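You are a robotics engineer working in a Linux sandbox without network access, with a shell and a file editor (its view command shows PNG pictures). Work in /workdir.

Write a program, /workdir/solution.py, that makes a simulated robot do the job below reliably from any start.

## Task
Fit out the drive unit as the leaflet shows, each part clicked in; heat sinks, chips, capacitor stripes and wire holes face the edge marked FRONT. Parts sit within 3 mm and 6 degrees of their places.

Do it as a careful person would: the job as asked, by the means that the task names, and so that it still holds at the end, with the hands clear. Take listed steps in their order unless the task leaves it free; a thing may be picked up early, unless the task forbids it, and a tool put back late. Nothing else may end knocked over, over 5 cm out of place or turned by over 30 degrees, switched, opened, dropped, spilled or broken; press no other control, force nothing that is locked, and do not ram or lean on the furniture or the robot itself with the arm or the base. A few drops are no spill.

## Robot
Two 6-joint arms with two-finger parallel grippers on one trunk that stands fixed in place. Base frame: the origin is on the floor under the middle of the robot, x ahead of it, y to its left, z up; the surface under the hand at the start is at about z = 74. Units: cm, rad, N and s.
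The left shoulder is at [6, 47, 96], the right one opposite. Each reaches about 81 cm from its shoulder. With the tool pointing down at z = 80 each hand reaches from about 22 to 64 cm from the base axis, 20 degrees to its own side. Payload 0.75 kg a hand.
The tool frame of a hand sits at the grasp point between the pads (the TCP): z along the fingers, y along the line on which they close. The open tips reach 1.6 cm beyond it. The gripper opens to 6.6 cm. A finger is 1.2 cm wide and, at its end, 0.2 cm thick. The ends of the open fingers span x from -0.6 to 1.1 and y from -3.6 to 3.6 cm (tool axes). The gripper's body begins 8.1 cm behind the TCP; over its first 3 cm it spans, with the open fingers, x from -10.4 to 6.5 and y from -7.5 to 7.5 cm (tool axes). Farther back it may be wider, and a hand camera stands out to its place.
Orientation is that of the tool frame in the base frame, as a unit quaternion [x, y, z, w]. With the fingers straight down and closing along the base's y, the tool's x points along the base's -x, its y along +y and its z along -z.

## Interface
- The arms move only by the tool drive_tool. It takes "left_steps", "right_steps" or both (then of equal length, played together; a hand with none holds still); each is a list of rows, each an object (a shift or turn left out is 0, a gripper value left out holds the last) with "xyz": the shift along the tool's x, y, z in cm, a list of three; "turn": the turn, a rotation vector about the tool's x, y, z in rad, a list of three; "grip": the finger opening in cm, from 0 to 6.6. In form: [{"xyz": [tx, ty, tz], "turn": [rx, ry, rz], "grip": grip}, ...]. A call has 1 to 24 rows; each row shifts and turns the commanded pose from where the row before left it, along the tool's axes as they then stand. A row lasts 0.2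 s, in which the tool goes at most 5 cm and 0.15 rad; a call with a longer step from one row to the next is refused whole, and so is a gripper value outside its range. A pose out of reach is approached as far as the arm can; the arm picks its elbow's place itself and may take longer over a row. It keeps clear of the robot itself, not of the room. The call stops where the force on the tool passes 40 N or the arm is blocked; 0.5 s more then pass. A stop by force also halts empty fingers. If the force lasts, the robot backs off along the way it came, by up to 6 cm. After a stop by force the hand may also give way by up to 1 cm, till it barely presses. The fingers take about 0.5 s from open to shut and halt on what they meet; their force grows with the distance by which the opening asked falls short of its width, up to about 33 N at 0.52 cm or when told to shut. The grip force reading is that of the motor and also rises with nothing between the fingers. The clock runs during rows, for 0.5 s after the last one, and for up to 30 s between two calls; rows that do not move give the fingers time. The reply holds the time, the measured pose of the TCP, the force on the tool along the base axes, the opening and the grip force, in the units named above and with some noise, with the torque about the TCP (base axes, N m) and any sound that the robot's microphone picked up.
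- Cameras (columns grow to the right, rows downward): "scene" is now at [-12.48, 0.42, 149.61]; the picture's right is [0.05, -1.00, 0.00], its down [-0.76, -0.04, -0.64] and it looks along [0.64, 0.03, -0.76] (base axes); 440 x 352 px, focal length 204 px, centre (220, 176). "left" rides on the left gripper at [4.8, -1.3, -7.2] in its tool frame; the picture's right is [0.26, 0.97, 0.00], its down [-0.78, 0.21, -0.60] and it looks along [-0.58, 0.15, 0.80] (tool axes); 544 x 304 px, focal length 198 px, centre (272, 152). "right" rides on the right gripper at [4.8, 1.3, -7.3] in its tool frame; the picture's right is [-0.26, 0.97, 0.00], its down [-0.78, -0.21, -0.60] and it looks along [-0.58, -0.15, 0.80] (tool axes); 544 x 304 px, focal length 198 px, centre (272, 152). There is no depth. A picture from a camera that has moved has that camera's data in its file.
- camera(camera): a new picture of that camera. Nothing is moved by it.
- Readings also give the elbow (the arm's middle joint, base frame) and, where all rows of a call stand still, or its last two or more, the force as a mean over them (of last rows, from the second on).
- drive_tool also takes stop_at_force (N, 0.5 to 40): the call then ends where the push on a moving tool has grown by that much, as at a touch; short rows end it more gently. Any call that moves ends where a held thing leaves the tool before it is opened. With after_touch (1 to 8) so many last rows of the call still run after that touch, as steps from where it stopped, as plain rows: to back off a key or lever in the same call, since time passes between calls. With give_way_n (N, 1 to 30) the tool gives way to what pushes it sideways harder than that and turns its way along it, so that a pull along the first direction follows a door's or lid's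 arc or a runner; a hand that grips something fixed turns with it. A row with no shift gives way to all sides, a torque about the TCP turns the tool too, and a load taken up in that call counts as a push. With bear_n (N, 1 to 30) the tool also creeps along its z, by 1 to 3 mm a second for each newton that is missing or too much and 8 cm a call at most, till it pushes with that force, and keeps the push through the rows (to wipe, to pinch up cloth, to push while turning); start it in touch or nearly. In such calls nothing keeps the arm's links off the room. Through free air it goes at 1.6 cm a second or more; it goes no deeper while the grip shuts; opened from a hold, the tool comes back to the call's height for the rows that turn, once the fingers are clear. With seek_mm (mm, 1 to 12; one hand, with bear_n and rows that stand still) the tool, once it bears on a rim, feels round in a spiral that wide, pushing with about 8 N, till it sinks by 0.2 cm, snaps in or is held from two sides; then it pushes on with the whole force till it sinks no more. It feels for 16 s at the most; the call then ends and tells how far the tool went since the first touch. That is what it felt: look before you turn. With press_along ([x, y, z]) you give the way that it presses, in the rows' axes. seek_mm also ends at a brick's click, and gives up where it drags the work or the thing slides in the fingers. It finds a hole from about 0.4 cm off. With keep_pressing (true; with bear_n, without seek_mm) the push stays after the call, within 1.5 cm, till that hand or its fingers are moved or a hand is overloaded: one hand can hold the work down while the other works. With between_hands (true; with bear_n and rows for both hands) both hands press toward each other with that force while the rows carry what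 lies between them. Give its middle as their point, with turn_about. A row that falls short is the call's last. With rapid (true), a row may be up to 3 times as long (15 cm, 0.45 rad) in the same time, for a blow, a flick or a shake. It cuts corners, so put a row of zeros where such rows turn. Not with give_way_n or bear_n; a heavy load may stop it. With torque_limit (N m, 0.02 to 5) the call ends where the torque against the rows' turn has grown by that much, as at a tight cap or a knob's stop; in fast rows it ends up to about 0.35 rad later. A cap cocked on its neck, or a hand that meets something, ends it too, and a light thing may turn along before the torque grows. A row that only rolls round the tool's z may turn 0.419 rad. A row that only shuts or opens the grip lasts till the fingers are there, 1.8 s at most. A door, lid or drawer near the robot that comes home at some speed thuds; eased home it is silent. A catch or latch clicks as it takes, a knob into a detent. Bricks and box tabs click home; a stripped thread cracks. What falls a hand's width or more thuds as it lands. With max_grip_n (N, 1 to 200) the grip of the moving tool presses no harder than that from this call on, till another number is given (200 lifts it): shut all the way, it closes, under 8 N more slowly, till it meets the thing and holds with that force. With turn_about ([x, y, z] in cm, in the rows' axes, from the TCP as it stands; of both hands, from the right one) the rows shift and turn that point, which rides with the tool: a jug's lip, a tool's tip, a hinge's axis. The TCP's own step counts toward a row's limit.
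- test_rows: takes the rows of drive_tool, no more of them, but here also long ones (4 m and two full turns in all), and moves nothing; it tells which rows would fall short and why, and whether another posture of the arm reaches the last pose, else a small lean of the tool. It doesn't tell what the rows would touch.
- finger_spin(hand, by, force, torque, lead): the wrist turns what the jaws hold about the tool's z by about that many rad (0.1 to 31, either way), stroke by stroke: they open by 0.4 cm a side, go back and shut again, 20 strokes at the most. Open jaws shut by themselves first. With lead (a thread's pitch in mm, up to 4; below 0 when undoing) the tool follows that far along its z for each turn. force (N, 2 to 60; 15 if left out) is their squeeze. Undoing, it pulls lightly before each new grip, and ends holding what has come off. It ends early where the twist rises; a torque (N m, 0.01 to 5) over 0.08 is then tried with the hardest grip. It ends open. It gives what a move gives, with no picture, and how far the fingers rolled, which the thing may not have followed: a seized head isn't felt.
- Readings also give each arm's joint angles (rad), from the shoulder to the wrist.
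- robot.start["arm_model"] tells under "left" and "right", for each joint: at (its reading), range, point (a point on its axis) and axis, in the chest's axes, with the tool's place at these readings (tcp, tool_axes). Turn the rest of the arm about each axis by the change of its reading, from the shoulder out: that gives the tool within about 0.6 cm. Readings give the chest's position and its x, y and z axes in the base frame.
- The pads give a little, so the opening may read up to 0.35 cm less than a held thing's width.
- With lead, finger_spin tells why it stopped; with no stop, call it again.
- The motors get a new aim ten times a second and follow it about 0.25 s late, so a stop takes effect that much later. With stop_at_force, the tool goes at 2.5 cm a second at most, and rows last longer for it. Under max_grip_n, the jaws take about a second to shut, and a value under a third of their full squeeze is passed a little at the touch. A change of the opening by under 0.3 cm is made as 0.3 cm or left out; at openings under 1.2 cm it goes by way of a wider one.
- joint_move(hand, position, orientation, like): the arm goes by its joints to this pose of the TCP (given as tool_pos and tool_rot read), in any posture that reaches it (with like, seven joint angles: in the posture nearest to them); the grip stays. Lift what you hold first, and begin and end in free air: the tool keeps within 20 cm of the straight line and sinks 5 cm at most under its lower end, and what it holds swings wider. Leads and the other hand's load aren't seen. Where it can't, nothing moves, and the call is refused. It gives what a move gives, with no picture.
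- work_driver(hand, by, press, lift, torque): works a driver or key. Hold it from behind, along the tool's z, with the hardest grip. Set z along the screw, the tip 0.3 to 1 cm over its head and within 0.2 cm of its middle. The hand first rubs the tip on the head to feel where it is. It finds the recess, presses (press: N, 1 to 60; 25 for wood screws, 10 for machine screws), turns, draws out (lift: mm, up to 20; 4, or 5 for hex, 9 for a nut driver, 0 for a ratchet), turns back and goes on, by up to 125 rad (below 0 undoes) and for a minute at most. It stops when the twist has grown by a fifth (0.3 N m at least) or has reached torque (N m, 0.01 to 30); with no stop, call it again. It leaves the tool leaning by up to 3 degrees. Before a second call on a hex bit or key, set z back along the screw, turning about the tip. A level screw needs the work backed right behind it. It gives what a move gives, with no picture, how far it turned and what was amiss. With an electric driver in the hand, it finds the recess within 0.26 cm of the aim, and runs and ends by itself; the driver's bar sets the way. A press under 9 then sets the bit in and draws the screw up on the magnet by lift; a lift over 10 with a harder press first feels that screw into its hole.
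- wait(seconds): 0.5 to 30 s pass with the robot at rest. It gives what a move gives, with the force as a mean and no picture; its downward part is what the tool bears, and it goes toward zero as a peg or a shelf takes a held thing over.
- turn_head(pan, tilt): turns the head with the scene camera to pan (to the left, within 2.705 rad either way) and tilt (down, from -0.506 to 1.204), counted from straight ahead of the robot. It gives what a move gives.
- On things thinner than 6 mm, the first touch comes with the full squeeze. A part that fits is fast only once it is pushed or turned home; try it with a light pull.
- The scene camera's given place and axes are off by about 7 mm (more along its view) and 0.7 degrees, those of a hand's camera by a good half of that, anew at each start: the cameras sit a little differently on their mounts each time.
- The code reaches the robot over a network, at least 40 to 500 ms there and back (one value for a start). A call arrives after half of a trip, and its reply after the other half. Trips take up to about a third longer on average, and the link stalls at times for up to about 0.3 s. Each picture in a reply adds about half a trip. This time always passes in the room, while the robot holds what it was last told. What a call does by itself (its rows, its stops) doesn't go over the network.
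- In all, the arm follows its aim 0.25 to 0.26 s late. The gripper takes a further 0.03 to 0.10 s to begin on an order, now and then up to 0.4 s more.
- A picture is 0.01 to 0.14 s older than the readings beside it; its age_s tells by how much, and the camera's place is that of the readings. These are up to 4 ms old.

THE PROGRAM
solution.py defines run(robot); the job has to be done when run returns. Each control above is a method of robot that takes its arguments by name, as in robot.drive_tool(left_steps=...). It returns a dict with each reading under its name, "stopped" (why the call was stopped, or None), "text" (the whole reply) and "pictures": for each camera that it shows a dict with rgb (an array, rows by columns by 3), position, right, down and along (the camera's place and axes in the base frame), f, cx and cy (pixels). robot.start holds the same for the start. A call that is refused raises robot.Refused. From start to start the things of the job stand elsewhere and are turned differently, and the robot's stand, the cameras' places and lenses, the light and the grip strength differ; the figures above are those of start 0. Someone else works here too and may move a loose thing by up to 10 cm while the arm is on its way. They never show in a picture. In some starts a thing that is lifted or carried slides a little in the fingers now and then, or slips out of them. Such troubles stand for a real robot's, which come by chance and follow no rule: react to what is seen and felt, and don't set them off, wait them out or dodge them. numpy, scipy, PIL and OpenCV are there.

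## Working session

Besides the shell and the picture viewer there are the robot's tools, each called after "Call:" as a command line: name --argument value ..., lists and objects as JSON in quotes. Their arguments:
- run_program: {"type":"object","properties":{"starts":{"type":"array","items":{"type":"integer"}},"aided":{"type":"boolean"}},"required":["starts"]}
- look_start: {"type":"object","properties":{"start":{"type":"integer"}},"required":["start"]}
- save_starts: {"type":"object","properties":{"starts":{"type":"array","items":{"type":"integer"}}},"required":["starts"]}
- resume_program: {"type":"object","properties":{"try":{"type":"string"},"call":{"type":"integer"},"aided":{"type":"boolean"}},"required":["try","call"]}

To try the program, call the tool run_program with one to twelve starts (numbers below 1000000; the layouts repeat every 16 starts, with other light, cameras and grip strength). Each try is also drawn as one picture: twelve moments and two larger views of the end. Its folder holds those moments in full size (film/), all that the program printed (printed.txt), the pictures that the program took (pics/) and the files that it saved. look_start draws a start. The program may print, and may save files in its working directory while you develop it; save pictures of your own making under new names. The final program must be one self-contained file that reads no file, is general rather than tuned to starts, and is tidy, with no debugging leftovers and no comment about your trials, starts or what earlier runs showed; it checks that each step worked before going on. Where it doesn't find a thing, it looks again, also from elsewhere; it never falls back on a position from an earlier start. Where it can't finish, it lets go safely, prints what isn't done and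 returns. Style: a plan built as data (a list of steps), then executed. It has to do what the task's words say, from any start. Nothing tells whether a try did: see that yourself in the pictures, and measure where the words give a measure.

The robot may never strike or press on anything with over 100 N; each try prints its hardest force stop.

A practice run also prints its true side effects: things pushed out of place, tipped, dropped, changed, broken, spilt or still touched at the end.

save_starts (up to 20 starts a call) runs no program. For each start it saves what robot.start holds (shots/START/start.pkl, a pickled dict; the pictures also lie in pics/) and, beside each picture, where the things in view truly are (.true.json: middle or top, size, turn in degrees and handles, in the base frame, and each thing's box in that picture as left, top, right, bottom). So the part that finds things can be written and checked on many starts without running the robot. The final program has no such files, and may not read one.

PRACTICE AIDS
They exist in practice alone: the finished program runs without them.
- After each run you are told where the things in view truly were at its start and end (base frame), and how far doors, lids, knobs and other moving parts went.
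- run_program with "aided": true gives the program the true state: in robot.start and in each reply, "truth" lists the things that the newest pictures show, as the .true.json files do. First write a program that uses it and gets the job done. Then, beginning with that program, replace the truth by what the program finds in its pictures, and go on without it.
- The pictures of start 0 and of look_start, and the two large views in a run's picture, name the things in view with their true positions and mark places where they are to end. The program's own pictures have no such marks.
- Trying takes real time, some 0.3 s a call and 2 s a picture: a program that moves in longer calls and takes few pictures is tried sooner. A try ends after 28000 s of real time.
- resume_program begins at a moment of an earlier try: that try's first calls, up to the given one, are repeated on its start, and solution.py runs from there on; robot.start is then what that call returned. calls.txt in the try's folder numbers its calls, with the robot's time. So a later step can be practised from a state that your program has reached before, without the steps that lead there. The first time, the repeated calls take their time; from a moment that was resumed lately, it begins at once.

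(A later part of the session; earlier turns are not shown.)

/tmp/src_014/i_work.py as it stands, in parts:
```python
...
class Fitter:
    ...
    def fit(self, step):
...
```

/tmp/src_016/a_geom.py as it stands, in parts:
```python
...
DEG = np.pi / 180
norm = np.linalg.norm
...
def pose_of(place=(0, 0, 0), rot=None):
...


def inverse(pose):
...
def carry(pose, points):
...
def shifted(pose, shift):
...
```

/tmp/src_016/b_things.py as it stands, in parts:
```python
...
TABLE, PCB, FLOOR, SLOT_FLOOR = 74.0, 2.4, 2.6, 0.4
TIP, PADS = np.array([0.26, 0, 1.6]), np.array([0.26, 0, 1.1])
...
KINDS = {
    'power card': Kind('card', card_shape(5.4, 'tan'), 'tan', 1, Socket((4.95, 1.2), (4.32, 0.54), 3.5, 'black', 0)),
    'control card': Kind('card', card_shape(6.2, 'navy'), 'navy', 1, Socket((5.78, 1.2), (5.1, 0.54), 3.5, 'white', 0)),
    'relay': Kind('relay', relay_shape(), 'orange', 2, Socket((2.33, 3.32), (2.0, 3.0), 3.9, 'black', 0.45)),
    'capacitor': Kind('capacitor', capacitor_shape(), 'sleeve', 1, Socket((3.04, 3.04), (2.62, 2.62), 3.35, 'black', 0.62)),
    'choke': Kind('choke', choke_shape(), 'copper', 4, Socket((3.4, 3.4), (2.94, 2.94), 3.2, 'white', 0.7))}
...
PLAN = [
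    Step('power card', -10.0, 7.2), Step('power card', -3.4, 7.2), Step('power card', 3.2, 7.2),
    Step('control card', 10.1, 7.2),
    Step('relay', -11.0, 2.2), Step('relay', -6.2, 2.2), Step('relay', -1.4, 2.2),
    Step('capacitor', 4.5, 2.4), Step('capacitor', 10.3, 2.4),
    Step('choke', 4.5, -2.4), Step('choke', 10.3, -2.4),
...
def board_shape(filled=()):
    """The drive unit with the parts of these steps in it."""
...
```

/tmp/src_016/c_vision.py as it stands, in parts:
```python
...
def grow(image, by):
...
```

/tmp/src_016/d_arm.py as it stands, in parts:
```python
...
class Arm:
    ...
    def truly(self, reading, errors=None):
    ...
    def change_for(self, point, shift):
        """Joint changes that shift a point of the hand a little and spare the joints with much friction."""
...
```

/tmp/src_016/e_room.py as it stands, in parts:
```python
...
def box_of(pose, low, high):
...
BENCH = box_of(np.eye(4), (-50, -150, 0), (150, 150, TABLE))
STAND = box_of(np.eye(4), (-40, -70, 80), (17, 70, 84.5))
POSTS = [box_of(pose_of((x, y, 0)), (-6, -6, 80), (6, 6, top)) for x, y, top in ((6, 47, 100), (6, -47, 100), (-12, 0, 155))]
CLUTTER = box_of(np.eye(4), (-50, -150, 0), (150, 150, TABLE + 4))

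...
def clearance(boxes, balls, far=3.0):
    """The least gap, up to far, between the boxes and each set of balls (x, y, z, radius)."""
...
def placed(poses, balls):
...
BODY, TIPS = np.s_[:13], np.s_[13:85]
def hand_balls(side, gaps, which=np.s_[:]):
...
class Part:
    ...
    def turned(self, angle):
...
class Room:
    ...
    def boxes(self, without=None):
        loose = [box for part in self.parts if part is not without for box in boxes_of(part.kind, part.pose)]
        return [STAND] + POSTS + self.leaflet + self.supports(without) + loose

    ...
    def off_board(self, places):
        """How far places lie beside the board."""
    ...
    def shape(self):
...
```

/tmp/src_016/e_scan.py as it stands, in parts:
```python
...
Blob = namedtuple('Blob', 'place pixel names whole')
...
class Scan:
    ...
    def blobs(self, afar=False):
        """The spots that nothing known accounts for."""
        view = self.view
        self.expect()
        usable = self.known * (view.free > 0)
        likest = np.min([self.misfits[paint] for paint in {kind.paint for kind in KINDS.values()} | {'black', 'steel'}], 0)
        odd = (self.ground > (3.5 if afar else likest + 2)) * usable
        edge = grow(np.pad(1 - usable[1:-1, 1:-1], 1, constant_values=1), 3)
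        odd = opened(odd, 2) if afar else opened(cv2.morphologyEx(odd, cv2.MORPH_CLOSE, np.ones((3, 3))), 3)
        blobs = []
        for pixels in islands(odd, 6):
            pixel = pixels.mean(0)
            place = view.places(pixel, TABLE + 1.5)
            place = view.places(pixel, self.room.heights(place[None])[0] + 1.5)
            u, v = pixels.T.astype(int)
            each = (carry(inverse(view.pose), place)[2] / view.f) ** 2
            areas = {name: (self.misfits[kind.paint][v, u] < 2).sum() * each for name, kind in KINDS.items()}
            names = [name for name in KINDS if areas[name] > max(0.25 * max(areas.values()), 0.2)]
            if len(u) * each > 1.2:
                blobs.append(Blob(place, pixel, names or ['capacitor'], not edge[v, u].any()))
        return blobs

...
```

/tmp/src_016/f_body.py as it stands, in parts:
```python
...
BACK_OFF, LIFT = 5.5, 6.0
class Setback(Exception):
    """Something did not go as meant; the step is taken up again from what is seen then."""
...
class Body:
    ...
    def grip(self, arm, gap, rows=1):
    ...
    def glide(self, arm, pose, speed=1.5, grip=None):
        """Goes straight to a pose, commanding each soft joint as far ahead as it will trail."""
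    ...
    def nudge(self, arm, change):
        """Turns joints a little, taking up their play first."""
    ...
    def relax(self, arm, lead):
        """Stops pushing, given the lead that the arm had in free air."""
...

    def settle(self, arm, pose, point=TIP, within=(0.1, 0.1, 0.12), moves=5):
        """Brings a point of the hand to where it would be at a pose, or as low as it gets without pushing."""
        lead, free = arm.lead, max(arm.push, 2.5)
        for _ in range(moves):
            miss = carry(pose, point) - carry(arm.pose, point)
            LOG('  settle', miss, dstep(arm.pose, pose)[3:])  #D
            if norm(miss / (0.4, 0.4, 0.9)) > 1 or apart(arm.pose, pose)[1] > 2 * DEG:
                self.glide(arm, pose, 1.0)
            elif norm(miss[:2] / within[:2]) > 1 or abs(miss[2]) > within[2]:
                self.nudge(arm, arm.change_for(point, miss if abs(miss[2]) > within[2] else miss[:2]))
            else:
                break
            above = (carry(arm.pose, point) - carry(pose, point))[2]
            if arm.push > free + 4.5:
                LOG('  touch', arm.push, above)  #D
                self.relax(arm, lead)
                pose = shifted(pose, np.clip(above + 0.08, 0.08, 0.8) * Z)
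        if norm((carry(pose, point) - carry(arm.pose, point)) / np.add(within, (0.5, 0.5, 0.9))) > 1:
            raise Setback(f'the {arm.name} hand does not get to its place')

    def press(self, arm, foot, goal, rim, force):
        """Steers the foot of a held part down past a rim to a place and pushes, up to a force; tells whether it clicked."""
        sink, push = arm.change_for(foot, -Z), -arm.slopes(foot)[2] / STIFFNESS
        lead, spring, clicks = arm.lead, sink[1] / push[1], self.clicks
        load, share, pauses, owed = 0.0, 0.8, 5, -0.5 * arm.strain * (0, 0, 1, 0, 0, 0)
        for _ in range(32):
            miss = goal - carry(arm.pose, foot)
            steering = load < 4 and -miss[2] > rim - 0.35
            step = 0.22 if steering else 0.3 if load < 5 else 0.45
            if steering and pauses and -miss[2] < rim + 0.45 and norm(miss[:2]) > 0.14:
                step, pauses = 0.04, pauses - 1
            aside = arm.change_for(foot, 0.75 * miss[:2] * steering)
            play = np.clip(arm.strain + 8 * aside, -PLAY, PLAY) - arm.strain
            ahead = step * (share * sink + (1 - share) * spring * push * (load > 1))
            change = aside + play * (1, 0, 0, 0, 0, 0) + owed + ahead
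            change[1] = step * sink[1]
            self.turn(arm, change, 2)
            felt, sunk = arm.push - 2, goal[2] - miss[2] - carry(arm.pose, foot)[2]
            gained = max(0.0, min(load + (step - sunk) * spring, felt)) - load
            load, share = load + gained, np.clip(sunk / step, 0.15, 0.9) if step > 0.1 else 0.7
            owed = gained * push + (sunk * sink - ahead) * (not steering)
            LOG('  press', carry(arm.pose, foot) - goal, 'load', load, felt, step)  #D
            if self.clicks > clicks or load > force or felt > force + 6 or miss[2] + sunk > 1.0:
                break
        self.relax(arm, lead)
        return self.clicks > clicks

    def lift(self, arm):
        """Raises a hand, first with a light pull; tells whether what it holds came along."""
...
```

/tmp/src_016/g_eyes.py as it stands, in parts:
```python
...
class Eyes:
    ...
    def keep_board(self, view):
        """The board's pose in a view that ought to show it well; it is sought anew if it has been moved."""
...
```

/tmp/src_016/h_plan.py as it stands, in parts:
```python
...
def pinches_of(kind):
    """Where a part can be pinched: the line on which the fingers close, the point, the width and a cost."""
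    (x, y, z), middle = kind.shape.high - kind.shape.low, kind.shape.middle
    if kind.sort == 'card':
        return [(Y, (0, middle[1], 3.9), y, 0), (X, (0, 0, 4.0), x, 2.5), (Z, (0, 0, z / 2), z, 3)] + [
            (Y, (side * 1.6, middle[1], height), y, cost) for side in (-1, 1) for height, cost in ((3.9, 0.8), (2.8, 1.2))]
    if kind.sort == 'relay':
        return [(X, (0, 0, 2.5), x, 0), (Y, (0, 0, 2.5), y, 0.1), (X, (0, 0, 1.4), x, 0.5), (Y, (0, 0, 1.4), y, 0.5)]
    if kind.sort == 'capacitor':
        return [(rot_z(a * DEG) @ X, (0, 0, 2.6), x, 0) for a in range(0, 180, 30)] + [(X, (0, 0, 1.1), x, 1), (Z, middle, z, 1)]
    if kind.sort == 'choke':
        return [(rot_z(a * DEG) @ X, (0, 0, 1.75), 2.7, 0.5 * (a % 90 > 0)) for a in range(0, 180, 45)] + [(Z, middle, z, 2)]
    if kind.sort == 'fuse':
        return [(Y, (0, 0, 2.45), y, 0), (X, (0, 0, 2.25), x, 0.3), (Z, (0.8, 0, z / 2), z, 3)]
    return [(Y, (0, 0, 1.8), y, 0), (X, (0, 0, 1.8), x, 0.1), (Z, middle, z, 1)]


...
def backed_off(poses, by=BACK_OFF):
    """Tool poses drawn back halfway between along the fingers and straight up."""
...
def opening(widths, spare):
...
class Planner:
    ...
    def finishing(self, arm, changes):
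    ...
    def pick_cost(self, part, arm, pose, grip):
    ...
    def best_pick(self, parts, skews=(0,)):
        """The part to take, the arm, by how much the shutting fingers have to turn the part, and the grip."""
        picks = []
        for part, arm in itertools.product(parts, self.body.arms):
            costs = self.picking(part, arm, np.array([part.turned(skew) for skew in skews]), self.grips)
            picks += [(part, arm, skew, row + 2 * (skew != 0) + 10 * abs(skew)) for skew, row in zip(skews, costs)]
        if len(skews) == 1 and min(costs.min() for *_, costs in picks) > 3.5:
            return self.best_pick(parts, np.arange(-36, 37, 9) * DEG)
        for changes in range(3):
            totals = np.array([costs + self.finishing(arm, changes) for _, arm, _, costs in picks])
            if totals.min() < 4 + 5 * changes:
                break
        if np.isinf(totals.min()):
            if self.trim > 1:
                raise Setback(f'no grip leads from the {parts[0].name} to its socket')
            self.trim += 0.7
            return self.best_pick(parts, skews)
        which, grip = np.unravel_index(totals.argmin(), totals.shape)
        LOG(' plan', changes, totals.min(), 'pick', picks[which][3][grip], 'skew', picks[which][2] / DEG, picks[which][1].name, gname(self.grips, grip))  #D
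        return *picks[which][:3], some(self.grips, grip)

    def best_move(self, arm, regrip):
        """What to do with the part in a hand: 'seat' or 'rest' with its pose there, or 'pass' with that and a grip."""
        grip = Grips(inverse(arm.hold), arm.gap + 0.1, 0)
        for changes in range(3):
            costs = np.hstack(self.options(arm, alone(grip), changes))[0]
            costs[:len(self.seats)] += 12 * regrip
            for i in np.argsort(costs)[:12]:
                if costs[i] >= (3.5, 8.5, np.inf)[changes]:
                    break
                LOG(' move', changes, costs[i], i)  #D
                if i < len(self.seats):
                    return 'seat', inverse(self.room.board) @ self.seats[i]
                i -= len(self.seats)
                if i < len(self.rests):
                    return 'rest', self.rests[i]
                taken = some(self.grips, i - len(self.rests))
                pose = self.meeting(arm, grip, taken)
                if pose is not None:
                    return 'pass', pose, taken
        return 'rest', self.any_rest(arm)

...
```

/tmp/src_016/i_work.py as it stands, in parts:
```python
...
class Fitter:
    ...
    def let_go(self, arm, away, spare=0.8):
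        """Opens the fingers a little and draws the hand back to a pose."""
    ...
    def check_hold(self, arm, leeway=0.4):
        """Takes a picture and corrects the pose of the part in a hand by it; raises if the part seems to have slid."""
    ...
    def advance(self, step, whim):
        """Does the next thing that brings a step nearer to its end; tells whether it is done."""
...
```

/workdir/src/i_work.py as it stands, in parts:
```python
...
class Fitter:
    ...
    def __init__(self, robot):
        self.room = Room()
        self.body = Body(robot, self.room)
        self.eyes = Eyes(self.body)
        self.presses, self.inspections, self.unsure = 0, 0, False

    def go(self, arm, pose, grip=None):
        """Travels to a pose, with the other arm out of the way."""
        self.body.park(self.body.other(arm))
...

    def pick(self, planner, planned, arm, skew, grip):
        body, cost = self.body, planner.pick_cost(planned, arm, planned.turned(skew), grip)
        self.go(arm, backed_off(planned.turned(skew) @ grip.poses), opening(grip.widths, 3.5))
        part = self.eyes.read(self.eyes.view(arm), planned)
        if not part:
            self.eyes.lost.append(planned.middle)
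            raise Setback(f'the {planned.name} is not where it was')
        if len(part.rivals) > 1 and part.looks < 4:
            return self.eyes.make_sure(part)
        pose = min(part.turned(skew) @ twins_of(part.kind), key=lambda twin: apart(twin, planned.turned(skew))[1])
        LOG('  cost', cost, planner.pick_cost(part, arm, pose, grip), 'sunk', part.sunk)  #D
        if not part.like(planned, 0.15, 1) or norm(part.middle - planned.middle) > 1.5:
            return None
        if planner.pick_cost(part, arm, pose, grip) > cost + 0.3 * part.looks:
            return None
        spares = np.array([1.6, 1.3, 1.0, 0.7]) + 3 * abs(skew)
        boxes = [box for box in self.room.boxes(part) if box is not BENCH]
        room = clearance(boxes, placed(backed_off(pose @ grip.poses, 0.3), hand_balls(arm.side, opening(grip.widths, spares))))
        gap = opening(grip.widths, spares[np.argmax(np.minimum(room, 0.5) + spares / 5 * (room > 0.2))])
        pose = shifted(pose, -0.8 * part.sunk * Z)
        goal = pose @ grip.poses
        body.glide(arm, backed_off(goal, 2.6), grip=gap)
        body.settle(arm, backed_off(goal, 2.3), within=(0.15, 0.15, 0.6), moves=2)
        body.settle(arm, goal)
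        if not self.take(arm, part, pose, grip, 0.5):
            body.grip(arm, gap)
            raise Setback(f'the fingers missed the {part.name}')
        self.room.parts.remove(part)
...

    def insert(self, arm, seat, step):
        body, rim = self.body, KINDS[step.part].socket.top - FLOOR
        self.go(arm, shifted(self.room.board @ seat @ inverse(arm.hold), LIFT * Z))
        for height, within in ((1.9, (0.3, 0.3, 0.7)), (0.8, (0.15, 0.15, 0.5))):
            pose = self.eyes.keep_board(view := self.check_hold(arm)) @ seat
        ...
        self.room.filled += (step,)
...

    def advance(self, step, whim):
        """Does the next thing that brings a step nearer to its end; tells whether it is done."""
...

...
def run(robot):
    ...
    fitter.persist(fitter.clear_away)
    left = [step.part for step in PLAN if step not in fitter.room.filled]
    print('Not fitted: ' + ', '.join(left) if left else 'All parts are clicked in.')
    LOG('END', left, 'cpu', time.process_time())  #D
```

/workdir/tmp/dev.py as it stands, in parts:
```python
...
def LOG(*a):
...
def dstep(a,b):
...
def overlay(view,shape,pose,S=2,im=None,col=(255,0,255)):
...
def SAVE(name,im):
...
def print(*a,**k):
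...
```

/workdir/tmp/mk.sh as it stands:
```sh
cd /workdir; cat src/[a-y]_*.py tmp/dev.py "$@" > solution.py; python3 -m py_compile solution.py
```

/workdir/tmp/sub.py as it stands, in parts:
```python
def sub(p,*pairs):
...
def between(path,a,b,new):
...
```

```bash
cd /workdir && cat src/g_eyes.py src/d_arm.py; cat tmp/lib.py tmp/sub.py; cat tmp/c8.py
```

```text
# ---------------------------------------------------------------- looking

# How far a hand's true pose strays from its calibrated one.
STRAY = np.diag(np.repeat((0.06, 0.25 * DEG), 3) ** 2)


class Eyes:
    """Takes pictures, and learns the place of the board and the errors of the arms from them."""

    def __init__(self, body):
        self.body, self.robot, self.room = body, body.robot, body.room
        self.state = np.zeros(33)
        self.doubt = np.diag(np.r_[ARM_SPREADS, ARM_SPREADS, 0, 0, 0] ** 2)
        self.scene, self.hints, self.lost = None, [], []

    def view(self, arm, offer=False):
        """A picture by a hand's camera; the other arm counts as in the way unless it offers a part."""
        SNAP(self)  #D
        view = View(self.robot.camera(camera=arm.name)['pictures'][arm.name])
        view.arm, view.reading = arm, arm.reading
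        return self.set_up(view, offer)

    def set_up(self, view, offer=False):
        arm = view.arm
        view.pose = arm.truly(view.reading) @ arm.mount
        view.free = 1 - grow(arm.fingers(view), 2)
        return view if offer else view.without(self.outline(view, self.body.other(arm)))

    def outline(self, view, arm):
        """The pixels that an arm covers in a view from elsewhere."""
        camera = inverse(view.pose)
        faces, _ = view.draw(carry(camera @ arm.pose, hand_shape(arm.gap, 11, arm.part, arm.hold).quads))
        mask = grow(np.float32(faces > 0), 3)
        for *middle, radius in placed(camera, np.vstack([placed(arm.pose, hand_balls(arm.side, 0, BODY)), link_balls(arm, arm.joints)])):
            if middle[2] > radius:
                cv2.circle(mask, view.pixels(np.array(middle)).astype(int).tolist(), int(view.f * radius / middle[2]), 1, -1)
        return mask

    def adopt(self, state):
        self.state = state
        self.body.arms[0].errors, self.body.arms[1].errors = state[:15], state[15:30]
        self.room.board = pose_of((*state[30:32], TABLE), rot_z(state[32]))

    def put_board(self, pose):
        self.adopt(np.r_[self.state[:30], pose[:2, 3], np.arctan2(pose[1, 0], pose[0, 0])])
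        self.doubt[30:] = self.doubt[:, 30:] = 0
        self.doubt[30:, 30:] = np.diag((1.5, 1.5, 0.04)) ** 2

    def board_from(self, view, state):
        errors = state[:15] if view.arm.side > 0 else state[15:30]
        return inverse(view.arm.truly(view.reading, errors) @ view.arm.mount) @ pose_of((*state[30:32], TABLE), rot_z(state[32]))

    def linearised(self, view, state):
        pose = self.board_from(view, state)
        slopes = np.array([step_between(pose, self.board_from(view, state + d)) for d in 1e-4 * np.eye(33)]).T / 1e-4
        lever = adjoint(inverse(view.arm.mount @ pose))
        return pose, slopes, slopes @ self.doubt @ slopes.T + lever @ STRAY @ lever.T

    def sight_board(self, view):
        """The board's pose as this view has it, or None; what is learnt goes into the calibration."""
        shape, arm, clear = board_shape(self.room.filled), view.arm, view
        if arm.part:
            clear = view.without(view.draw(carry(inverse(arm.mount) @ arm.hold, arm.part.shape.quads))[0] > 0)
        self.doubt[30:, 30:] += np.diag((0.02, 0.02, 0.001)) ** 2
        expected, slopes, doubt = self.linearised(view, self.state)
        prior, pose = np.linalg.inv(doubt), expected
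        if np.trace(doubt[:3, :3]) > 0.2:
            pose = slide(clear, shape, pose, 4, 45, (-0.06, 0, 0.06))[1]
        fit = Fit(clear, shape, pose, (4, 4, 2, 2, 1, 1), prior, expected)
        miss = step_between(expected, fit.pose)
        LOG('  board', fit.match, miss @ prior @ miss, dstep(expected, fit.pose)); view.fit = fit  #D
        if fit.match < 0.45 or miss @ prior @ miss > 60:
            return None
        state = self.state
        for _ in range(2):
            expected, slopes, doubt = self.linearised(view, state)
            miss = step_between(expected, fit.pose) + slopes @ (state - self.state)
            state = self.state + self.doubt @ slopes.T @ np.linalg.solve(doubt, miss)
        noise = np.linalg.inv(fit.info + 1e-3 * np.eye(6))
        self.doubt -= self.doubt @ slopes.T @ np.linalg.solve(doubt + noise, slopes @ self.doubt)
        self.adopt(state)
        view.pose = view.arm.truly(view.reading) @ view.arm.mount
        return view.pose @ fit.pose

    def overview(self):
        """The scene camera's picture, with the arms out of the way."""
        for arm in self.body.arms:
            self.body.park(arm)
        view = View(self.robot.camera(camera='scene')['pictures']['scene'])
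        view.pose = view.pose if self.scene is None else self.scene
        for arm in self.body.arms:
            view = view.without(self.outline(view, arm))
        return Scan(view, self.room)

    def find_board(self):
        """The board's pose as the scene camera has it; the head turns if it is not in sight."""
        for pan, tilt in ((0, 0.9), (0.35, 0.95), (-0.35, 0.95), (0, 0.9)):
            scan = self.overview()
            pose = scan.slab(board_shape(self.room.filled), ('pcb', 'leaf'), PCB, 1)
            if pose is not None:
                self.put_board(pose)
                return scan, pose
            self.body.note(self.robot.turn_head(pan=pan, tilt=tilt))
            self.scene = None
        raise Setback('the drive unit is not in sight')

    def keep_board(self, view):
        """The board's pose in a view that ought to show it well; it is sought anew if it has been moved."""
        pose = self.sight_board(view)
        if pose is None:
            self.put_board(self.room.board)
            pose = self.sight_board(view)
        if pose is None:
            self.body.glide(view.arm, shifted(view.arm.pose, 4 * Z))
            self.find_board()
            raise Setback('the drive unit is not where it was')
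        return pose

    def calibrate(self, arm):
        """Looks at the board from several sides; tells whether it was seen."""
        away = self.room.board[:3, 3] - arm.shoulder
        heading, reach = rot_z(np.arctan2(away[1], away[0])), min(norm(away[:2]), 56)
        views = [self.view(arm)]
        for spin, tilt, short, height in ((0, 10, 0, 92), (70, 0, 3, 86), (-70, 15, 2, 87)):
            rot = heading @ rot_y(-tilt * DEG) @ rot_z(spin * DEG) @ DOWN
            for back in range(short, 30, 3):
                pose = pose_of(arm.shoulder * (1, 1, 0) + heading @ (reach - back, 0, height), rot)
                if self.body.room_for(arm, arm.joints_for(pose), OPEN, self.room.boxes()).min() > 2.9:
                    break
            self.body.travel(arm, pose, OPEN)
            views.append(self.view(arm))
        arm.find_mount(views)
        seen = [self.sight_board(self.set_up(view)) is not None for view in views[1:]]
        self.body.park(arm)
        return sum(seen) > 1

    def get_bearings(self):
        """Finds board, leaflet and tray, and calibrates the arms and the scene camera on the board."""
        for arm in self.body.arms:
            scan, board = self.find_board()
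            self.room.leaflet = scan.leaflet()
            if not self.calibrate(arm):
                raise Setback(f'the {arm.name} camera does not make out the drive unit')
        camera = scan.view.pose[:3, 3]
        a, b = (carry(pose, PCB * Z) - camera for pose in (board, self.room.board))
        self.scene = scan.view.pose = pose_of(camera, rot_of(np.cross(a, b) / norm(a) / norm(b)) @ scan.view.pose[:3, :3])
        self.room.leaflet, self.room.tray = scan.leaflet(), scan.slab(TRAY, ('black',), 1.3, 2)

    def sight_tray(self, view):
        fit = Fit(view, TRAY, inverse(view.pose) @ self.room.tray, (4, 4, 2, 2), belief(np.eye(3), (0.5, 0.5, 0.3), 0.012))
        LOG('  tray', fit.match, dstep(self.room.tray, view.pose @ fit.pose))  #D
        if fit.match > 0.55:
            self.room.tray = level(view.pose @ fit.pose)

    def read(self, view, wanted=None):
        """Brings the room up to date with a view; gives the wanted part as it now lies, or None."""
        room = self.room
        for shape, pose, sight in ((board_shape(room.filled), room.board, self.sight_board), (TRAY, room.tray, self.sight_tray)):
            if pose is not None and ((view.draw(carry(inverse(view.pose) @ pose, shape.quads))[0] > 0) * view.free).mean() > 0.07:
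                sight(view)
        scan = Scan(view, room)
        if wanted:
            room.parts.remove(wanted)
            self.follow_neighbours(scan, wanted.middle)
            scan.expect()
            pixel = view.pixels(carry(inverse(view.pose), wanted.middle))
            old = wanted  #D
            wanted = scan.recognise({rival.name for rival in wanted.rivals}, pixel, wanted)
            LOG('  wanted', wanted and (wanted.name, round(wanted.match, 2), round(float(wanted.gain), 1), dstep(old.pose, wanted.pose), len(wanted.rivals)))  #D
            if wanted:
                room.add(wanted)
        scan.expect()
        LOG('  gone', [part.name for part in room.parts if part is not wanted and scan.lacks(part)])  #D
        room.parts = [part for part in room.parts if part is wanted or not scan.lacks(part)]
        for blob in scan.blobs():
            self.explain(scan, blob)
        SAVE('read', overlay(view, room.shape(), inverse(view.pose)))  #D
        return wanted

    def follow_neighbours(self, scan, place):
        """Corrects the places of the parts round a place."""
        for part in [part for part in self.room.parts if norm(part.middle - place) < 6.5]:
            self.room.parts.remove(part)
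            scan.expect()
            seen = scan.follow(part)
            if seen.score and seen.match > 0.7 and norm(seen.middle - part.middle) < 1.5:
                for rival, shift in itertools.product(part.rivals, [(seen.middle - part.middle) * (1, 1, 0)]):
                    rival.pose = shifted(rival.pose, shift)
            self.room.parts.append(part)

    def explain(self, scan, blob):
        """Lists the part that a spot shows, or keeps the spot for a nearer look."""
        sight, missing = blob.place - scan.view.pose[:3, 3], self.missing()
        on_board = self.room.off_board(blob.place) < 0
        names = [name for name in blob.names if name in missing or not on_board]
        if not names or self.known(blob.place) or norm(sight) > 45:
            return
        if blob.whole and norm(sight) < 24 and sight[2] < -0.65 * norm(sight):
            part = scan.recognise(names, blob.pixel)
            LOG('  blob', blob.place, part and (part.name, part.middle, 'up', part.pose[2, :3], round(part.match, 2), round(float(part.gain), 1), len(part.rivals)))  #D
            if part and self.known(part.middle):
                return
            if part and (part.match > 0.7 and part.gain > 1.4 or part.name in missing and not on_board):
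                self.room.add(part)
                scan.expect()
                return
        self.hints.append((norm(sight) + 10 * on_board, blob))

    def known(self, place):
        """Whether a known part, loose or fitted, lies at a place."""
        room = self.room
        things = [(part.shape, part.pose) for part in room.parts]
        things += [(KINDS[step.part].shape, room.board @ seat_of(step)) for step in room.filled]
        return any(distances(box_of(pose, shape.low, shape.high), place) < 0.4 for shape, pose in things)

    def missing(self):
        there = [part.name for part in self.room.parts + [arm.part for arm in self.body.arms if arm.part]]
        return Counter(step.part for step in PLAN if step not in self.room.filled) - Counter(there)

    def look_at(self, place, unlike=()):
        """A near view of a place by a free hand, or None."""
        body = self.body
        for distance, arm in itertools.product((10, 15, 20), sorted(body.arms, key=lambda arm: -arm.side * place[1])):
            if norm(body.other(arm).pose[:3, 3] - place) < 30:
                body.park(body.other(arm))
            pose = body.viewpoint(arm, place, distance, unlike)
            if pose is not None:
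                body.travel(arm, pose, OPEN)
                return self.view(arm)
        return None

    def places(self, names, thorough):
        """Where to look for parts of these names, the likeliest places first."""
        def hinted(within, most):
            for _ in range(most):
                hints = [hint for hint in self.hints if hint[0] < within and not self.known(hint[1].place)
                         and set(hint[1].names) & set(self.missing()) & names]
                if hints:
                    place = min(hints, key=lambda hint: hint[0])[1].place
                    self.hints = [hint for hint in self.hints if norm(hint[1].place - place) > 3]
                    yield place

        yield from self.lost
        yield from hinted(34, 3)
        blobs = sorted(self.overview().blobs(afar=True), key=lambda blob: (not names & set(blob.names), -blob.place[1]))
        yield from (blob.place for blob in blobs if self.room.off_board(blob.place) > 0)
        yield from hinted(45 if thorough else 24, 8)
        yield from (np.array([x, 44 * side, TABLE + 1.5]) for side in (1, -1) for x in (34, 48))
        yield from hinted(45 if thorough else 24, 4)
        if thorough:
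            over = carry(self.room.board, list(itertools.product((-9, 0, 9), (-5, 5), [PCB + 1])))
            for place in itertools.chain(over, ((x, y, TABLE + 1.5) for y in range(60, -61, -15) for x in (24, 40, 56, 72))):
                yield np.array(place)
                yield from hinted(34, 2)

    def search(self, name=None):
        """Looks round for all parts that are still to be fitted, or everywhere for one of a name."""
        def found():
            return any(part.name == name for part in self.room.parts) if name else not self.missing()

        looks = []
        for place in self.places({name} if name else set(KINDS), bool(name)) if self.lost or not found() else ():
            sights = [sight for spot, sight in looks if norm(spot - place) < 3]
            if len(sights) < 2 and not self.known(place):
                LOG(' look at', place, len(sights))  #D
                view = self.look_at(place, sights)
                if view:
                    looks.append((place, place - view.pose[:3, 3]))
                    self.read(view)
            if found():
                break
        self.lost = []

    def make_sure(self, part):
        """Looks at a part from more sides while it might lie another way round."""
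        sights = []
        while part and len(part.rivals) > 1 and len(sights) < 3:
            LOG(' make sure', part.name, [round(float(r.score / part.score), 2) for r in part.rivals])  #D
            view = self.look_at(part.middle, sights)
            if not view:
                break
            sights.append(part.middle - view.pose[:3, 3])
            part = self.read(view, part)


# ---------------------------------------------------------------- the arms

UPPER_ARM, FOREARM, HAND = 30.594, 30.0, 20.0
OPEN = 6.6
DOWN = np.diag([-1.0, 1.0, -1.0])
# Waist, upper arm from the vertical, elbow bend, forearm roll, wrist pitch, wrist spin.
LOWEST = np.array([-2.0, -0.9, 0.36, -2.85, 0.25, -2.88])
HIGHEST = np.array([2.0, 1.385, 2.8, 2.85, 2.06, 2.88])
# How far each joint trails its command.
PLAY = np.array([0.0021, 0.016, 0.0065, 0.0025, 0.0025, 0.002])
# In N cm for each rad.
STIFFNESS = np.array([150, 275, 320, 130, 140, 50]) * 100.0
# Spreads of an arm's errors: six joint zeros, the place of its base, the seat of its gripper.
ARM_SPREADS = np.r_[0.012, 0.012, 0.015, 0.05, 0.05, 0.05, 0.6, 0.6, 0.6, 0.15, 0.1, 0.15, 0.006, 0.006, 0.006]


def turns(axis, angles):
    """Rotations about the x, y or z axis (0, 1, 2) for an array of angles."""
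    i, j = (axis + 1) % 3, (axis + 2) % 3
    out = np.zeros(np.shape(angles) + (3, 3))
    out[..., axis, axis] = 1
    out[..., i, i] = out[..., j, j] = np.cos(angles)
    out[..., j, i] = np.sin(angles)
    out[..., i, j] = -out[..., j, i]
    return out


def poses_of(places, rots):
    out = np.zeros(np.broadcast_shapes(np.shape(places)[:-1], np.shape(rots)[:-2]) + (4, 4))
    out[..., :3, :3], out[..., :3, 3], out[..., 3, 3] = rots, places, 1
    return out


def slack(joints):
    """How far the joints stay within their working ranges; below 0 they are outside."""
    return np.minimum(joints - LOWEST, HIGHEST - joints).min(-1)


class Arm:
    """One arm. Poses are true ones, except aim and reading, which are as the motors count."""

    def __init__(self, name, start):
        self.name, self.side = name, 1 if name == 'left' else -1
        self.shoulder = np.array([6.0, 47.0 * self.side, 96.0])
        self.errors = np.zeros(len(ARM_SPREADS))
        self.note(start)
        self.aim, self.strain = self.reading, np.zeros(6)
        along, right = np.array([-0.577, 0.153 * self.side, 0.8023]), np.array([0.2563 * self.side, 0.9666, 0])
        self.mount = pose_of((4.82, -1.28 * self.side, -7.25), rot_of(vector_of(np.c_[right, np.cross(along, right), along])))
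        self.part = self.hold = self.pinch = None

    def note(self, reply):
        turn = Rotation.from_quat(reply[f'{self.name}_tool_rot'])
        self.reading = pose_of(reply[f'{self.name}_tool_pos'], turn.as_matrix())
        self.gap, self.push = reply[f'{self.name}_finger_gap'], reply[f'{self.name}_contact_force'][2]

    def links(self, joints):
        """Elbow, wrist and tool pose for joint angles."""
        waist, upper, bend, roll, pitch, spin = np.moveaxis(joints, -1, 0)
        base = turns(2, waist)
        fore = base @ turns(1, upper + bend)
        rot = fore @ turns(2, roll) @ turns(1, pitch) @ turns(2, spin)
        elbow = self.shoulder + UPPER_ARM * (base @ turns(1, upper))[..., 2]
        wrist = elbow + FOREARM * fore[..., 2]
        return elbow, wrist, poses_of(wrist + HAND * rot[..., 2], rot)

    def angles(self, poses):
        """Joint angles of a faultless arm for tool poses; out of reach, the elbow is straight."""
        wrist = poses[..., :3, 3] - HAND * poses[..., :3, 2] - self.shoulder
        span = norm(wrist, axis=-1)
        waist = np.arctan2(wrist[..., 1], wrist[..., 0])
        bend = np.arccos(np.clip((span ** 2 - UPPER_ARM ** 2 - FOREARM ** 2) / (2 * UPPER_ARM * FOREARM), -1, 1))
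        upper = np.arccos(wrist[..., 2] / span) - np.arctan2(FOREARM * np.sin(bend), UPPER_ARM + FOREARM * np.cos(bend))
        rest = np.swapaxes(turns(2, waist) @ turns(1, upper + bend), -1, -2) @ poses[..., :3, :3]
        return np.stack([waist, upper, bend, np.arctan2(rest[..., 1, 2], rest[..., 0, 2]),
                         np.arccos(rest[..., 2, 2].clip(-1, 1)), np.arctan2(rest[..., 2, 1], -rest[..., 2, 0])], -1)

    def joints_for(self, poses):
        """True joint angles for true tool poses."""
        return self.angles(pose_of(-self.errors[6:9]) @ poses @ inverse(stepped(np.eye(4), self.errors[9:])))

    def counted(self, joints):
        """The pose that the motors count at true joint angles."""
        return self.links(joints - self.errors[:6])[2]

    def truly(self, reading, errors=None):
        errors = self.errors if errors is None else errors
        return stepped(shifted(self.links(self.angles(reading) + errors[:6])[2], errors[6:9]), errors[9:])

    @property
    def pose(self):
        return self.truly(self.reading)

    @property
    def joints(self):
        return self.angles(self.reading) + self.errors[:6]

    @property
    def lead(self):
        """How far the joints are commanded ahead of their readings, beyond their play."""
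        return self.angles(self.aim) - self.angles(self.reading) - self.strain

    def slopes(self, point):
        """How a point of the hand moves with each joint."""
        places = self.links(self.joints + 1e-4 * np.eye(7, 6, -1))[2][:, :3] @ np.r_[point, 1]
        return (places[1:] - places[0]).T / 1e-4

    def change_for(self, point, shift):
        """Joint changes that shift a point of the hand a little and spare the joints with much friction."""
        slopes = self.slopes(point)[:len(shift)]
        shares = slopes * (1, len(shift) - 2, 0, 0.3, 1, 0)
        return np.linalg.solve(shares @ slopes.T + 2 * np.eye(len(shift)), shift) @ shares

    def fingers(self, view, mount=None):
        quads = carry(inverse(self.mount if mount is None else mount), hand_shape(self.gap).quads)
        return (view.draw(quads)[0] > 0).astype('f')

    def find_mount(self, views):
        """Finds where the camera sits on the gripper from the outline of the fingers in several views."""
        images = [blur(view.rgb.astype('f'), 0.6) for view in views]
        lit = [(a.max(2) > 125) | ((a.max(2) - a.min(2) > 24) & (a.max(2) > 80)) for a in images]
        dark = cv2.morphologyEx((np.mean(lit, 0) < 0.2).astype('f'), cv2.MORPH_OPEN, np.ones((3, 3)))
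        weights = np.zeros((views[0].height // 2, views[0].width // 2), 'f')
        weights[:120] = shrink(grow(self.fingers(views[0]), 16), 2)[:120]
        weights[:, 70:200] *= 2.5
        prior, step = 3 / np.repeat((0.3, 0.005), 3) ** 2, np.zeros(6)
        for sigma in (6, 6, 4, 3, 2, 2, 1.2, 1.2, 1.2):
            drawn, *others = (blur(shrink(self.fingers(views[0], stepped(self.mount, step + d)), 2), sigma).ravel()
                              for d in np.eye(7, 6, -1) * np.repeat((0.04, 0.004), 3))
            slopes = (np.array(others) - drawn) / np.repeat((0.04, 0.004), 3)[:, None]
            miss = blur(shrink(dark, 2), sigma).ravel() - drawn
            weighted = slopes * weights.ravel() / (1 + (miss / 0.3) ** 2)
            step += np.linalg.solve(weighted @ slopes.T + np.diag(prior), weighted @ miss - prior * step)
        self.mount = stepped(self.mount, step)


import os;os.environ["OMP_NUM_THREADS"]=os.environ["OPENBLAS_NUM_THREADS"]="1"
import sys,glob,pickle,time,json,os
sys.path.insert(0,'/workdir/tmp')
for _f in sorted(glob.glob('/workdir/src/[a-z]_*.py')): exec(compile(open(_f).read(),_f,'exec'))
exec(open('/workdir/tmp/dev.py').read())
from mont import mont
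from lay import layout
def survey(s):
    d=pickle.load(open(f'/workdir/runs/010_start{s}/survey.pkl','rb'));V=[]
    for x in d['views']:
        v=View.__new__(View);v.__dict__.update(x);v.free=v.free.astype('f');V.append(v)
    return d['board'],d['tray'],V
SUR=(96,98,99,101,102,107,108,109,110,111)
def load(p):
    f=open(p if p.endswith('.pkl') else f'/workdir/runs/{p}/rec.pkl','rb');o=[]
    while True:
        try:o.append(pickle.load(f))
        except (EOFError,pickle.UnpicklingError):return o
def jac(a,q):
    return np.array([np.r_[(a.links(q+d)[2][:3,3]-a.links(q)[2][:3,3]),vector_of(a.links(q+d)[2][:3,:3]@a.links(q)[2][:3,:3].T)] for d in 1e-5*np.eye(6)]).T/1e-5
def thaw(t):
    if t[0]=='Part':
        d={k:thaw(v) for k,v in t[1].items()};p=Part(d['name'],d['pose'],d['info']);p.__dict__.update(d)
        for r in t[2]:
            q=p
            if r:q=Part(*r[:3]);q.score=r[3]
            p.rivals.append(q)
        return p
    if t[0] in('Box','Step'):return globals()[t[0]](*t[1])
    if t[0] in('list','tuple'):return (list if t[0]=='list' else tuple)(thaw(x) for x in t[1])
    return t[1]
exec(open('/workdir/tmp/replay.py').read())
_C={}
def runof(run):
    if run not in _C:_C.clear();_C[run]=(Fake(run),dict(load(f'/workdir/runs/{run}/snap.pkl')))
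    return _C[run]
class _N:n=0;t=0;truth=[]
def restore(run,call):
    """state just before camera call number `call`"""
    global REC
    fake,S=runof(run);fake.i=call-1;F=Fitter(fake);REC=_N();REC.n=call;REC.truth=fake.R[call][2].get('truth',[])
    for o,d in zip((F.eyes,F.body,F.room,*F.body.arms),S[call-1]):o.__dict__.update({k:thaw(v) for k,v in d.items()})
    F.arm=F.body.arms[fake.R[call][1]['camera']=='right']
    return F
def quiet(show=False):
    global LOG,SAVE,SNAP
    SAVE=SNAP=lambda *a:None
    LOG=(lambda *a:print(*[round(float(x),2) if isinstance(x,(float,np.floating)) else x for x in a])) if show else SAVE
def sub(p,*pairs):
    s=open('/workdir/'+p).read()
    for a,b in pairs:
        assert a in s,(p,a)
        s=s.replace(a,b)
    open('/workdir/'+p,'w').write(s)

def between(path,a,b,new):
    s=open(path).read();i=s.index(a);j=s.index(b,i) if b else len(s);open(path,'w').write(s[:i]+new+s[j:])
exec(open('/workdir/tmp/lib.py').read())
quiet()
S=runof('016_start9')[1];n=min(k for k in S if k>152)+1
F=restore('016_start9',n);pl=Planner(F.body,PLAN[2]);g=pl.grips
L,R=F.body.arms
f=pl.finishing(L,1);print(np.isfinite(f).sum())
for i in np.argsort(f)[:400:40]:print(gname(g,i),f[i])
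part=[p for p in F.room.parts if p.name=='power card'][0]
c=pl.picking(part,L,part.pose[None],g)[0];print('pickable',np.isfinite(c).sum(),np.isfinite(pl.picking(part,R,part.pose[None],g)[0]).sum())
print(len(pl.rests),pl.rests[::24,:3,3])
r=pl.resting(L,g).min(0)
for i in np.flatnonzero(np.isfinite(r))[::6]:print('rest',gname(g,i),r[i].round(1),f[i])
print([(c+pl.finishing(L,k)).min() for k in range(4)])
```

```bash
cd /workdir && cat > tmp/e1.py <<'EOF'
from sub import *
sub('src/e_room.py',
("""STAND = box_of(np.eye(4), (-40, -70, 80), (17, 70, 84.5))
POSTS = [box_of(pose_of((x, y, 0)), (-6, -6, 80), (6, 6, top)) for x, y, top in ((6, 47, 100), (6, -47, 100), (-12, 0, 155))]
""","""STAND = box_of(np.eye(4), (-40, -70, 60), (16.8, 70, 84))
# The stand with the margin that the robot keeps from it, its posts, and the limits of the bench to both sides.
FIXTURES = [box_of(np.eye(4), (-40, -70, 0), (18.1, 70, 84.5))]
FIXTURES += [box_of(pose_of((x, y, 0)), (-6, -6, 80), (6, 6, top)) for x, y, top in ((6, 47, 100), (6, -47, 100), (-12, 0, 155))]
FIXTURES += [box_of(pose_of((0, y, 0)), (-50, -20, 0), (150, 20, 200)) for y in (-83, 83)]
"""),
("return [STAND] + POSTS + self.leaflet","return FIXTURES + self.leaflet"))
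sub('src/e_scan.py',
("""        edge = grow(np.pad(1 - usable[1:-1, 1:-1], 1, constant_values=1), 3)
""","""        edge = grow(np.pad(np.uint8(view.free[1:-1, 1:-1] == 0), 1, constant_values=1), 3)
        unknown = grow(1 - self.known, 3)
"""),
("""                blobs.append(Blob(place, pixel, names or ['capacitor'], not edge[v, u].any()))
""","""                whole = not edge[v, u].any() and unknown[v, u].mean() < 0.2
                blobs.append(Blob(place, pixel, names or ['capacitor'], whole))
"""))
sub('src/g_eyes.py',
("if self.room.off_board(blob.place) > 0)","if self.room.off_board(blob.place) > 0 and abs(blob.place[1]) < 57)"),
("for y in range(60, -61, -15)","for y in range(48, -49, -16)"))
sub('src/f_body.py',
("within=(0.1, 0.1, 0.12), moves=5):","within=(0.1, 0.1, 0.12), moves=8):"),
("""        for _ in range(moves):
            miss = carry(pose, point) - carry(arm.pose, point)
""","""        for move in range(moves):
            miss = carry(pose, point) - carry(arm.pose, point)
            off = miss / within / max(1, 0.4 * move)
"""),
("""            elif norm(miss[:2] / within[:2]) > 1 or abs(miss[2]) > within[2]:
                self.nudge(arm, arm.change_for(point, miss if abs(miss[2]) > within[2] else miss[:2]))
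""","""            elif norm(off[:2]) > 1 or abs(off[2]) > 1:
                self.nudge(arm, arm.change_for(point, miss if abs(off[2]) > 1 else miss[:2]))
"""),
("""        for _ in range(2):
            self.glide(arm, shifted(start, 1.3 * Z))
            if arm.pose[2, 3] > start[2, 3] + 0.55:
                self.glide(arm, shifted(start, LIFT * Z))
                return True
        self.relax(arm, lead)
        return False
""","""        pull, rest = partial(self.glide, arm, shifted(start, 1.3 * Z)), partial(self.relax, arm, lead)
        for move in (pull, pull, rest) * 2:
            move()
            if arm.pose[2, 3] > start[2, 3] + 0.55:
                self.glide(arm, shifted(start, LIFT * Z))
                return True
        return False
"""),
("pushes, up to a force; tells whether it clicked.","pushes until it clicks, up to a force."),
("""        self.relax(arm, lead)
        return self.clicks > clicks
""","""        self.relax(arm, lead)
"""))
sub('src/h_plan.py',
("(X, (0, 0, 4.0), x, 2.5), (Z","(X, (0, 0, 4.0), x, 2.5), (X, (0, 0, 2.8), x, 2.7), (Z"),
("""        for changes in range(3):
            totals = np.array([costs + self.finishing(arm, changes) for _, arm, _, costs in picks])
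            if totals.min() < 4 + 5 * changes:
""","""        for changes, enough in enumerate((4, 9, np.inf, np.inf)):
            totals = np.array([costs + self.finishing(arm, changes) for _, arm, _, costs in picks])
            if totals.min() < enough:
"""),
("""        for changes in range(3):
            costs = np.hstack""","""        for changes, enough in enumerate((3.5, 8.5, np.inf, np.inf)):
            costs = np.hstack"""),
("if costs[i] >= (3.5, 8.5, np.inf)[changes]:","if costs[i] >= enough:"))
sub('src/i_work.py',
("""        self.presses, self.inspections, self.unsure = 0, 0, False

    def go(""","""        self.presses, self.inspections, self.unsure = 0, 0, False
        self.clicked = []

    def go("""),
("""    def pick(self, planner, planned, arm, skew, grip):
        body, cost = self.body, planner.pick_cost(planned, arm, planned.turned(skew), grip)
        self.go(arm, backed_off(planned.turned(skew) @ grip.poses), opening(grip.widths, 3.5))
""","""    def roomy_gap(self, arm, part, pose, gaps):
        \"\"\"Of these openings the widest that leaves room round the fingers near a part, else the one with most room.\"\"\"
        boxes = [box for box in self.room.boxes(part) if box is not BENCH]
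        room = clearance(boxes, placed(pose, hand_balls(arm.side, gaps)))
        return gaps[np.argmax(np.minimum(room, 0.5) + gaps / 5 * (room > 0.2))]

    def pick(self, planner, planned, arm, skew, grip):
        body, cost = self.body, planner.pick_cost(planned, arm, planned.turned(skew), grip)
        before = backed_off(planned.turned(skew) @ grip.poses)
        self.go(arm, before, self.roomy_gap(arm, planned, before, opening(grip.widths, np.array([3.5, 2.5, 1.6]))))
"""),
("""        spares = np.array([1.6, 1.3, 1.0, 0.7]) + 3 * abs(skew)
        boxes = [box for box in self.room.boxes(part) if box is not BENCH]
        room = clearance(boxes, placed(backed_off(pose @ grip.poses, 0.3), hand_balls(arm.side, opening(grip.widths, spares))))
        gap = opening(grip.widths, spares[np.argmax(np.minimum(room, 0.5) + spares / 5 * (room > 0.2))])
""","""        spares = np.array([1.6, 1.3, 1.0, 0.7]) + 3 * abs(skew)
        gap = self.roomy_gap(arm, part, backed_off(pose @ grip.poses, 0.3), opening(grip.widths, spares))
"""),
("""    left = [step.part for step in PLAN if step not in fitter.room.filled]
    print('Not fitted: '""","""    left = [step.part for step in PLAN if step not in fitter.clicked]
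    print('Not clicked in: '"""))
between('src/i_work.py',"    def insert(self","    def advance(",'''    def grip_higher(self, arm, pose):
        """Takes a new hold, nearer to its top, of a part that stands in its socket at a pose."""
        body, part, hand = self.body, arm.part, pose @ inverse(arm.hold)
        depth = pose[2, 3] + part.shape.high[2] - carry(hand, TIP)[2]
        LOG('  HIGHER', depth)  #D
        arm.part = None
        body.grip(arm, opening(arm.gap, 0.8))
        body.settle(arm, shifted(hand, np.clip(depth - 0.55, 0, 0.7) * Z), within=(0.12, 0.12, 0.18))
        body.grip(arm, 0)
        arm.part, arm.hold = part, inverse(arm.pose) @ pose

    def insert(self, arm, seat, step):
        body, rim, clicks = self.body, KINDS[step.part].socket.top - FLOOR, self.body.clicks
        self.go(arm, shifted(self.room.board @ seat @ inverse(arm.hold), LIFT * Z))
        for height, within in ((1.9, (0.3, 0.3, 0.7)), (0.8, (0.15, 0.15, 0.5))):
            view = self.check_hold(arm)
            pose = self.eyes.keep_board(view) @ seat
            SAVE('hold', overlay(view, board_shape(self.room.filled), view.fit.pose, im=view.im, col=(255, 255, 0)))  #D
            over = shifted(pose @ inverse(arm.hold), (rim + height) * Z)
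            if norm((over - arm.pose)[:2, 3]) > 1:
                body.glide(arm, shifted(over, (arm.pose - over)[2, 3] * Z))
            body.settle(arm, over, arm.hold[:3, 3], within)
        LOG('  over', dstep(pose, arm.pose @ arm.hold))  #D
        # The camera judges worst how far the part lies along the pads, so later presses try to both sides.
        aside = np.cross(arm.pose[:3, 1], Z) * (0, 0, -0.25, 0.25)[self.presses % 4]
        self.presses, self.inspections, self.unsure = self.presses + 1, 0, True
        for holds_left in (2, 1, 0):
            body.press(arm, arm.hold[:3, 3], pose[:3, 3] + aside, rim, min(27 + 3 * (self.presses - holds_left), 28))
            reached = arm.pose @ arm.hold
            LOG('  SEEN', step.part, body.clicks > clicks, dstep(pose, reached), 'lean', np.arccos(-arm.pose[2, 2]) / DEG, truly(step, arm))  #D
            if body.clicks > clicks:
                self.clicked.append(step)
                break
            tips = placed(arm.pose, hand_balls(arm.side, arm.gap, TIPS))[:, 2].min() - pose[2, 3]
            tips_on_rim = tips < rim + 0.2 and -0.1 < (reached - pose)[2, 3] < rim - 0.15
            if not (tips_on_rim and holds_left) and body.lift(arm):
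                raise Setback(f'the {step.part} did not click in')
            if holds_left:
                self.grip_higher(arm, reached)
        self.room.filled += (step,)
        self.let_go(arm, backed_off(arm.pose))

''')
EOF
PYTHONPATH=tmp python3 tmp/e1.py && grep -n "POSTS\|STAND" src/*.py && time python3 tmp/c8.py | tail -30
```

```text
src/e_room.py:19:STAND = box_of(np.eye(4), (-40, -70, 60), (16.8, 70, 84))
src/e_scan.py:74:        for box in self.room.leaflet + [STAND]:
rest close[1. 0. 0.] along[ 0.   -0.61  0.79] tip[ 0.  -0.3  4.4] 1.5 inf
rest close[1. 0. 0.] along[ 0.   -0.79  0.61] tip[0. 0. 4.] 0.7 inf
rest close[-1.  0.  0.] along[ 0.   -0.87  0.5 ] tip[0. 0. 4.] 0.3 inf
rest close[1. 0. 0.] along[ 0.   -0.97  0.26] tip[0. 0. 4.] 0.2 inf
rest close[-1.  0.  0.] along[ 0.   -0.99  0.13] tip[0. 0. 4.] 0.2 inf
rest close[1. 0. 0.] along[ 0.   -0.99 -0.13] tip[0. 0. 4.] 0.1 inf
rest close[-1.  0.  0.] along[ 0.   -0.97 -0.26] tip[0. 0. 4.] 0.2 inf
rest close[1. 0. 0.] along[ 0.   -0.87 -0.5 ] tip[0. 0. 4.] 0.3 15.839459021653653
rest close[-1.  0.  0.] along[ 0.   -0.79 -0.61] tip[0. 0. 4.] 0.7 15.500601609315396
rest close[-1.  0.  0.] along[ 0.    0.99 -0.13] tip[0.  0.  2.8] 0.4 inf
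rest close[1. 0. 0.] along[ 0.   -0.61  0.79] tip[0.  0.  2.8] 1.3 11.915215744108679
rest close[-1.  0.  0.] along[ 0.   -0.79  0.61] tip[ 0.  -0.4  3.1] 0.4 13.97103401574564
rest close[1. 0. 0.] along[ 0.   -0.92  0.38] tip[ 0.  -0.5  3. ] 0.3 inf
rest close[-1.  0.  0.] along[ 0.   -0.97  0.26] tip[ 0.  -0.5  2.9] 0.1 inf
rest close[1. 0. 0.] along[ 0. -1.  0.] tip[ 0.  -0.5  2.8] 0.5 13.604707445234776
rest close[-1.  0.  0.] along[ 0.   -0.99 -0.13] tip[ 0.  -0.5  2.7] 0.2 13.36292489919138
rest close[1. 0. 0.] along[ 0.   -0.92 -0.38] tip[ 0.  -0.5  2.6] 0.2 14.196515049070836
rest close[-1.  0.  0.] along[ 0.   -0.87 -0.5 ] tip[ 0.  -0.4  2.6] 0.5 13.970232214064122
rest close[1. 0. 0.] along[ 0.   -0.71 -0.71] tip[0.  0.  2.8] 5.2 inf
rest close[ 0.  0. -1.] along[0.13 0.99 0.  ] tip[0.  0.  2.6] 0.4 inf
rest close[0. 0. 1.] along[-0.79 -0.61  0.  ] tip[0.  0.  2.6] 1.3 12.603720457882407
rest close[ 0.  0. -1.] along[-0.61 -0.79  0.  ] tip[-0.3 -0.4  2.6] 0.4 11.814026249975683
rest close[0. 0. 1.] along[-0.38 -0.92  0.  ] tip[-0.2 -0.5  2.6] 0.3 11.665215744108679
rest close[ 0.  0. -1.] along[-0.26 -0.97  0.  ] tip[-0.1 -0.5  2.6] 0.1 11.665215744108679
rest close[0. 0. 1.] along[ 0. -1.  0.] tip[ 0.  -0.5  2.6] 0.6 11.665215744108679
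rest close[ 0.  0. -1.] along[ 0.13 -0.99  0.  ] tip[ 0.1 -0.5  2.6] 0.2 11.665215744108679
rest close[0. 0. 1.] along[ 0.38 -0.92  0.  ] tip[ 0.2 -0.5  2.6] 0.2 11.665215744108679
rest close[ 0.  0. -1.] along[ 0.5  -0.87  0.  ] tip[ 0.3 -0.4  2.6] 0.5 11.665215744108679
rest close[0. 0. 1.] along[ 0.71 -0.71  0.  ] tip[0.  0.  2.6] 4.7 12.364026249975684
[np.float64(inf), np.float64(20.80118647937561), np.float64(20.80118647937561), np.float64(16.25638528999556)]
real	0m4.184s
user	0m3.813s
sys	0m0.235s
```

```bash
cd /workdir && cat > tmp/e2.py <<'EOF'
from sub import *
sub('src/h_plan.py',("(4, 9, np.inf, np.inf)","(4, 9, 14, np.inf)"),("(3.5, 8.5, np.inf, np.inf)","(3.5, 8.5, 13.5, np.inf)"))
EOF
PYTHONPATH=tmp python3 tmp/e2.py && sh tmp/mk.sh && python3 -c "import solution" && cp -r src /tmp/src_018 && df -h /workdir | tail -1 && du -sh runs
```

```text
/dev/vda        252G  6.1G   76G   8% /
4.1G	runs
```

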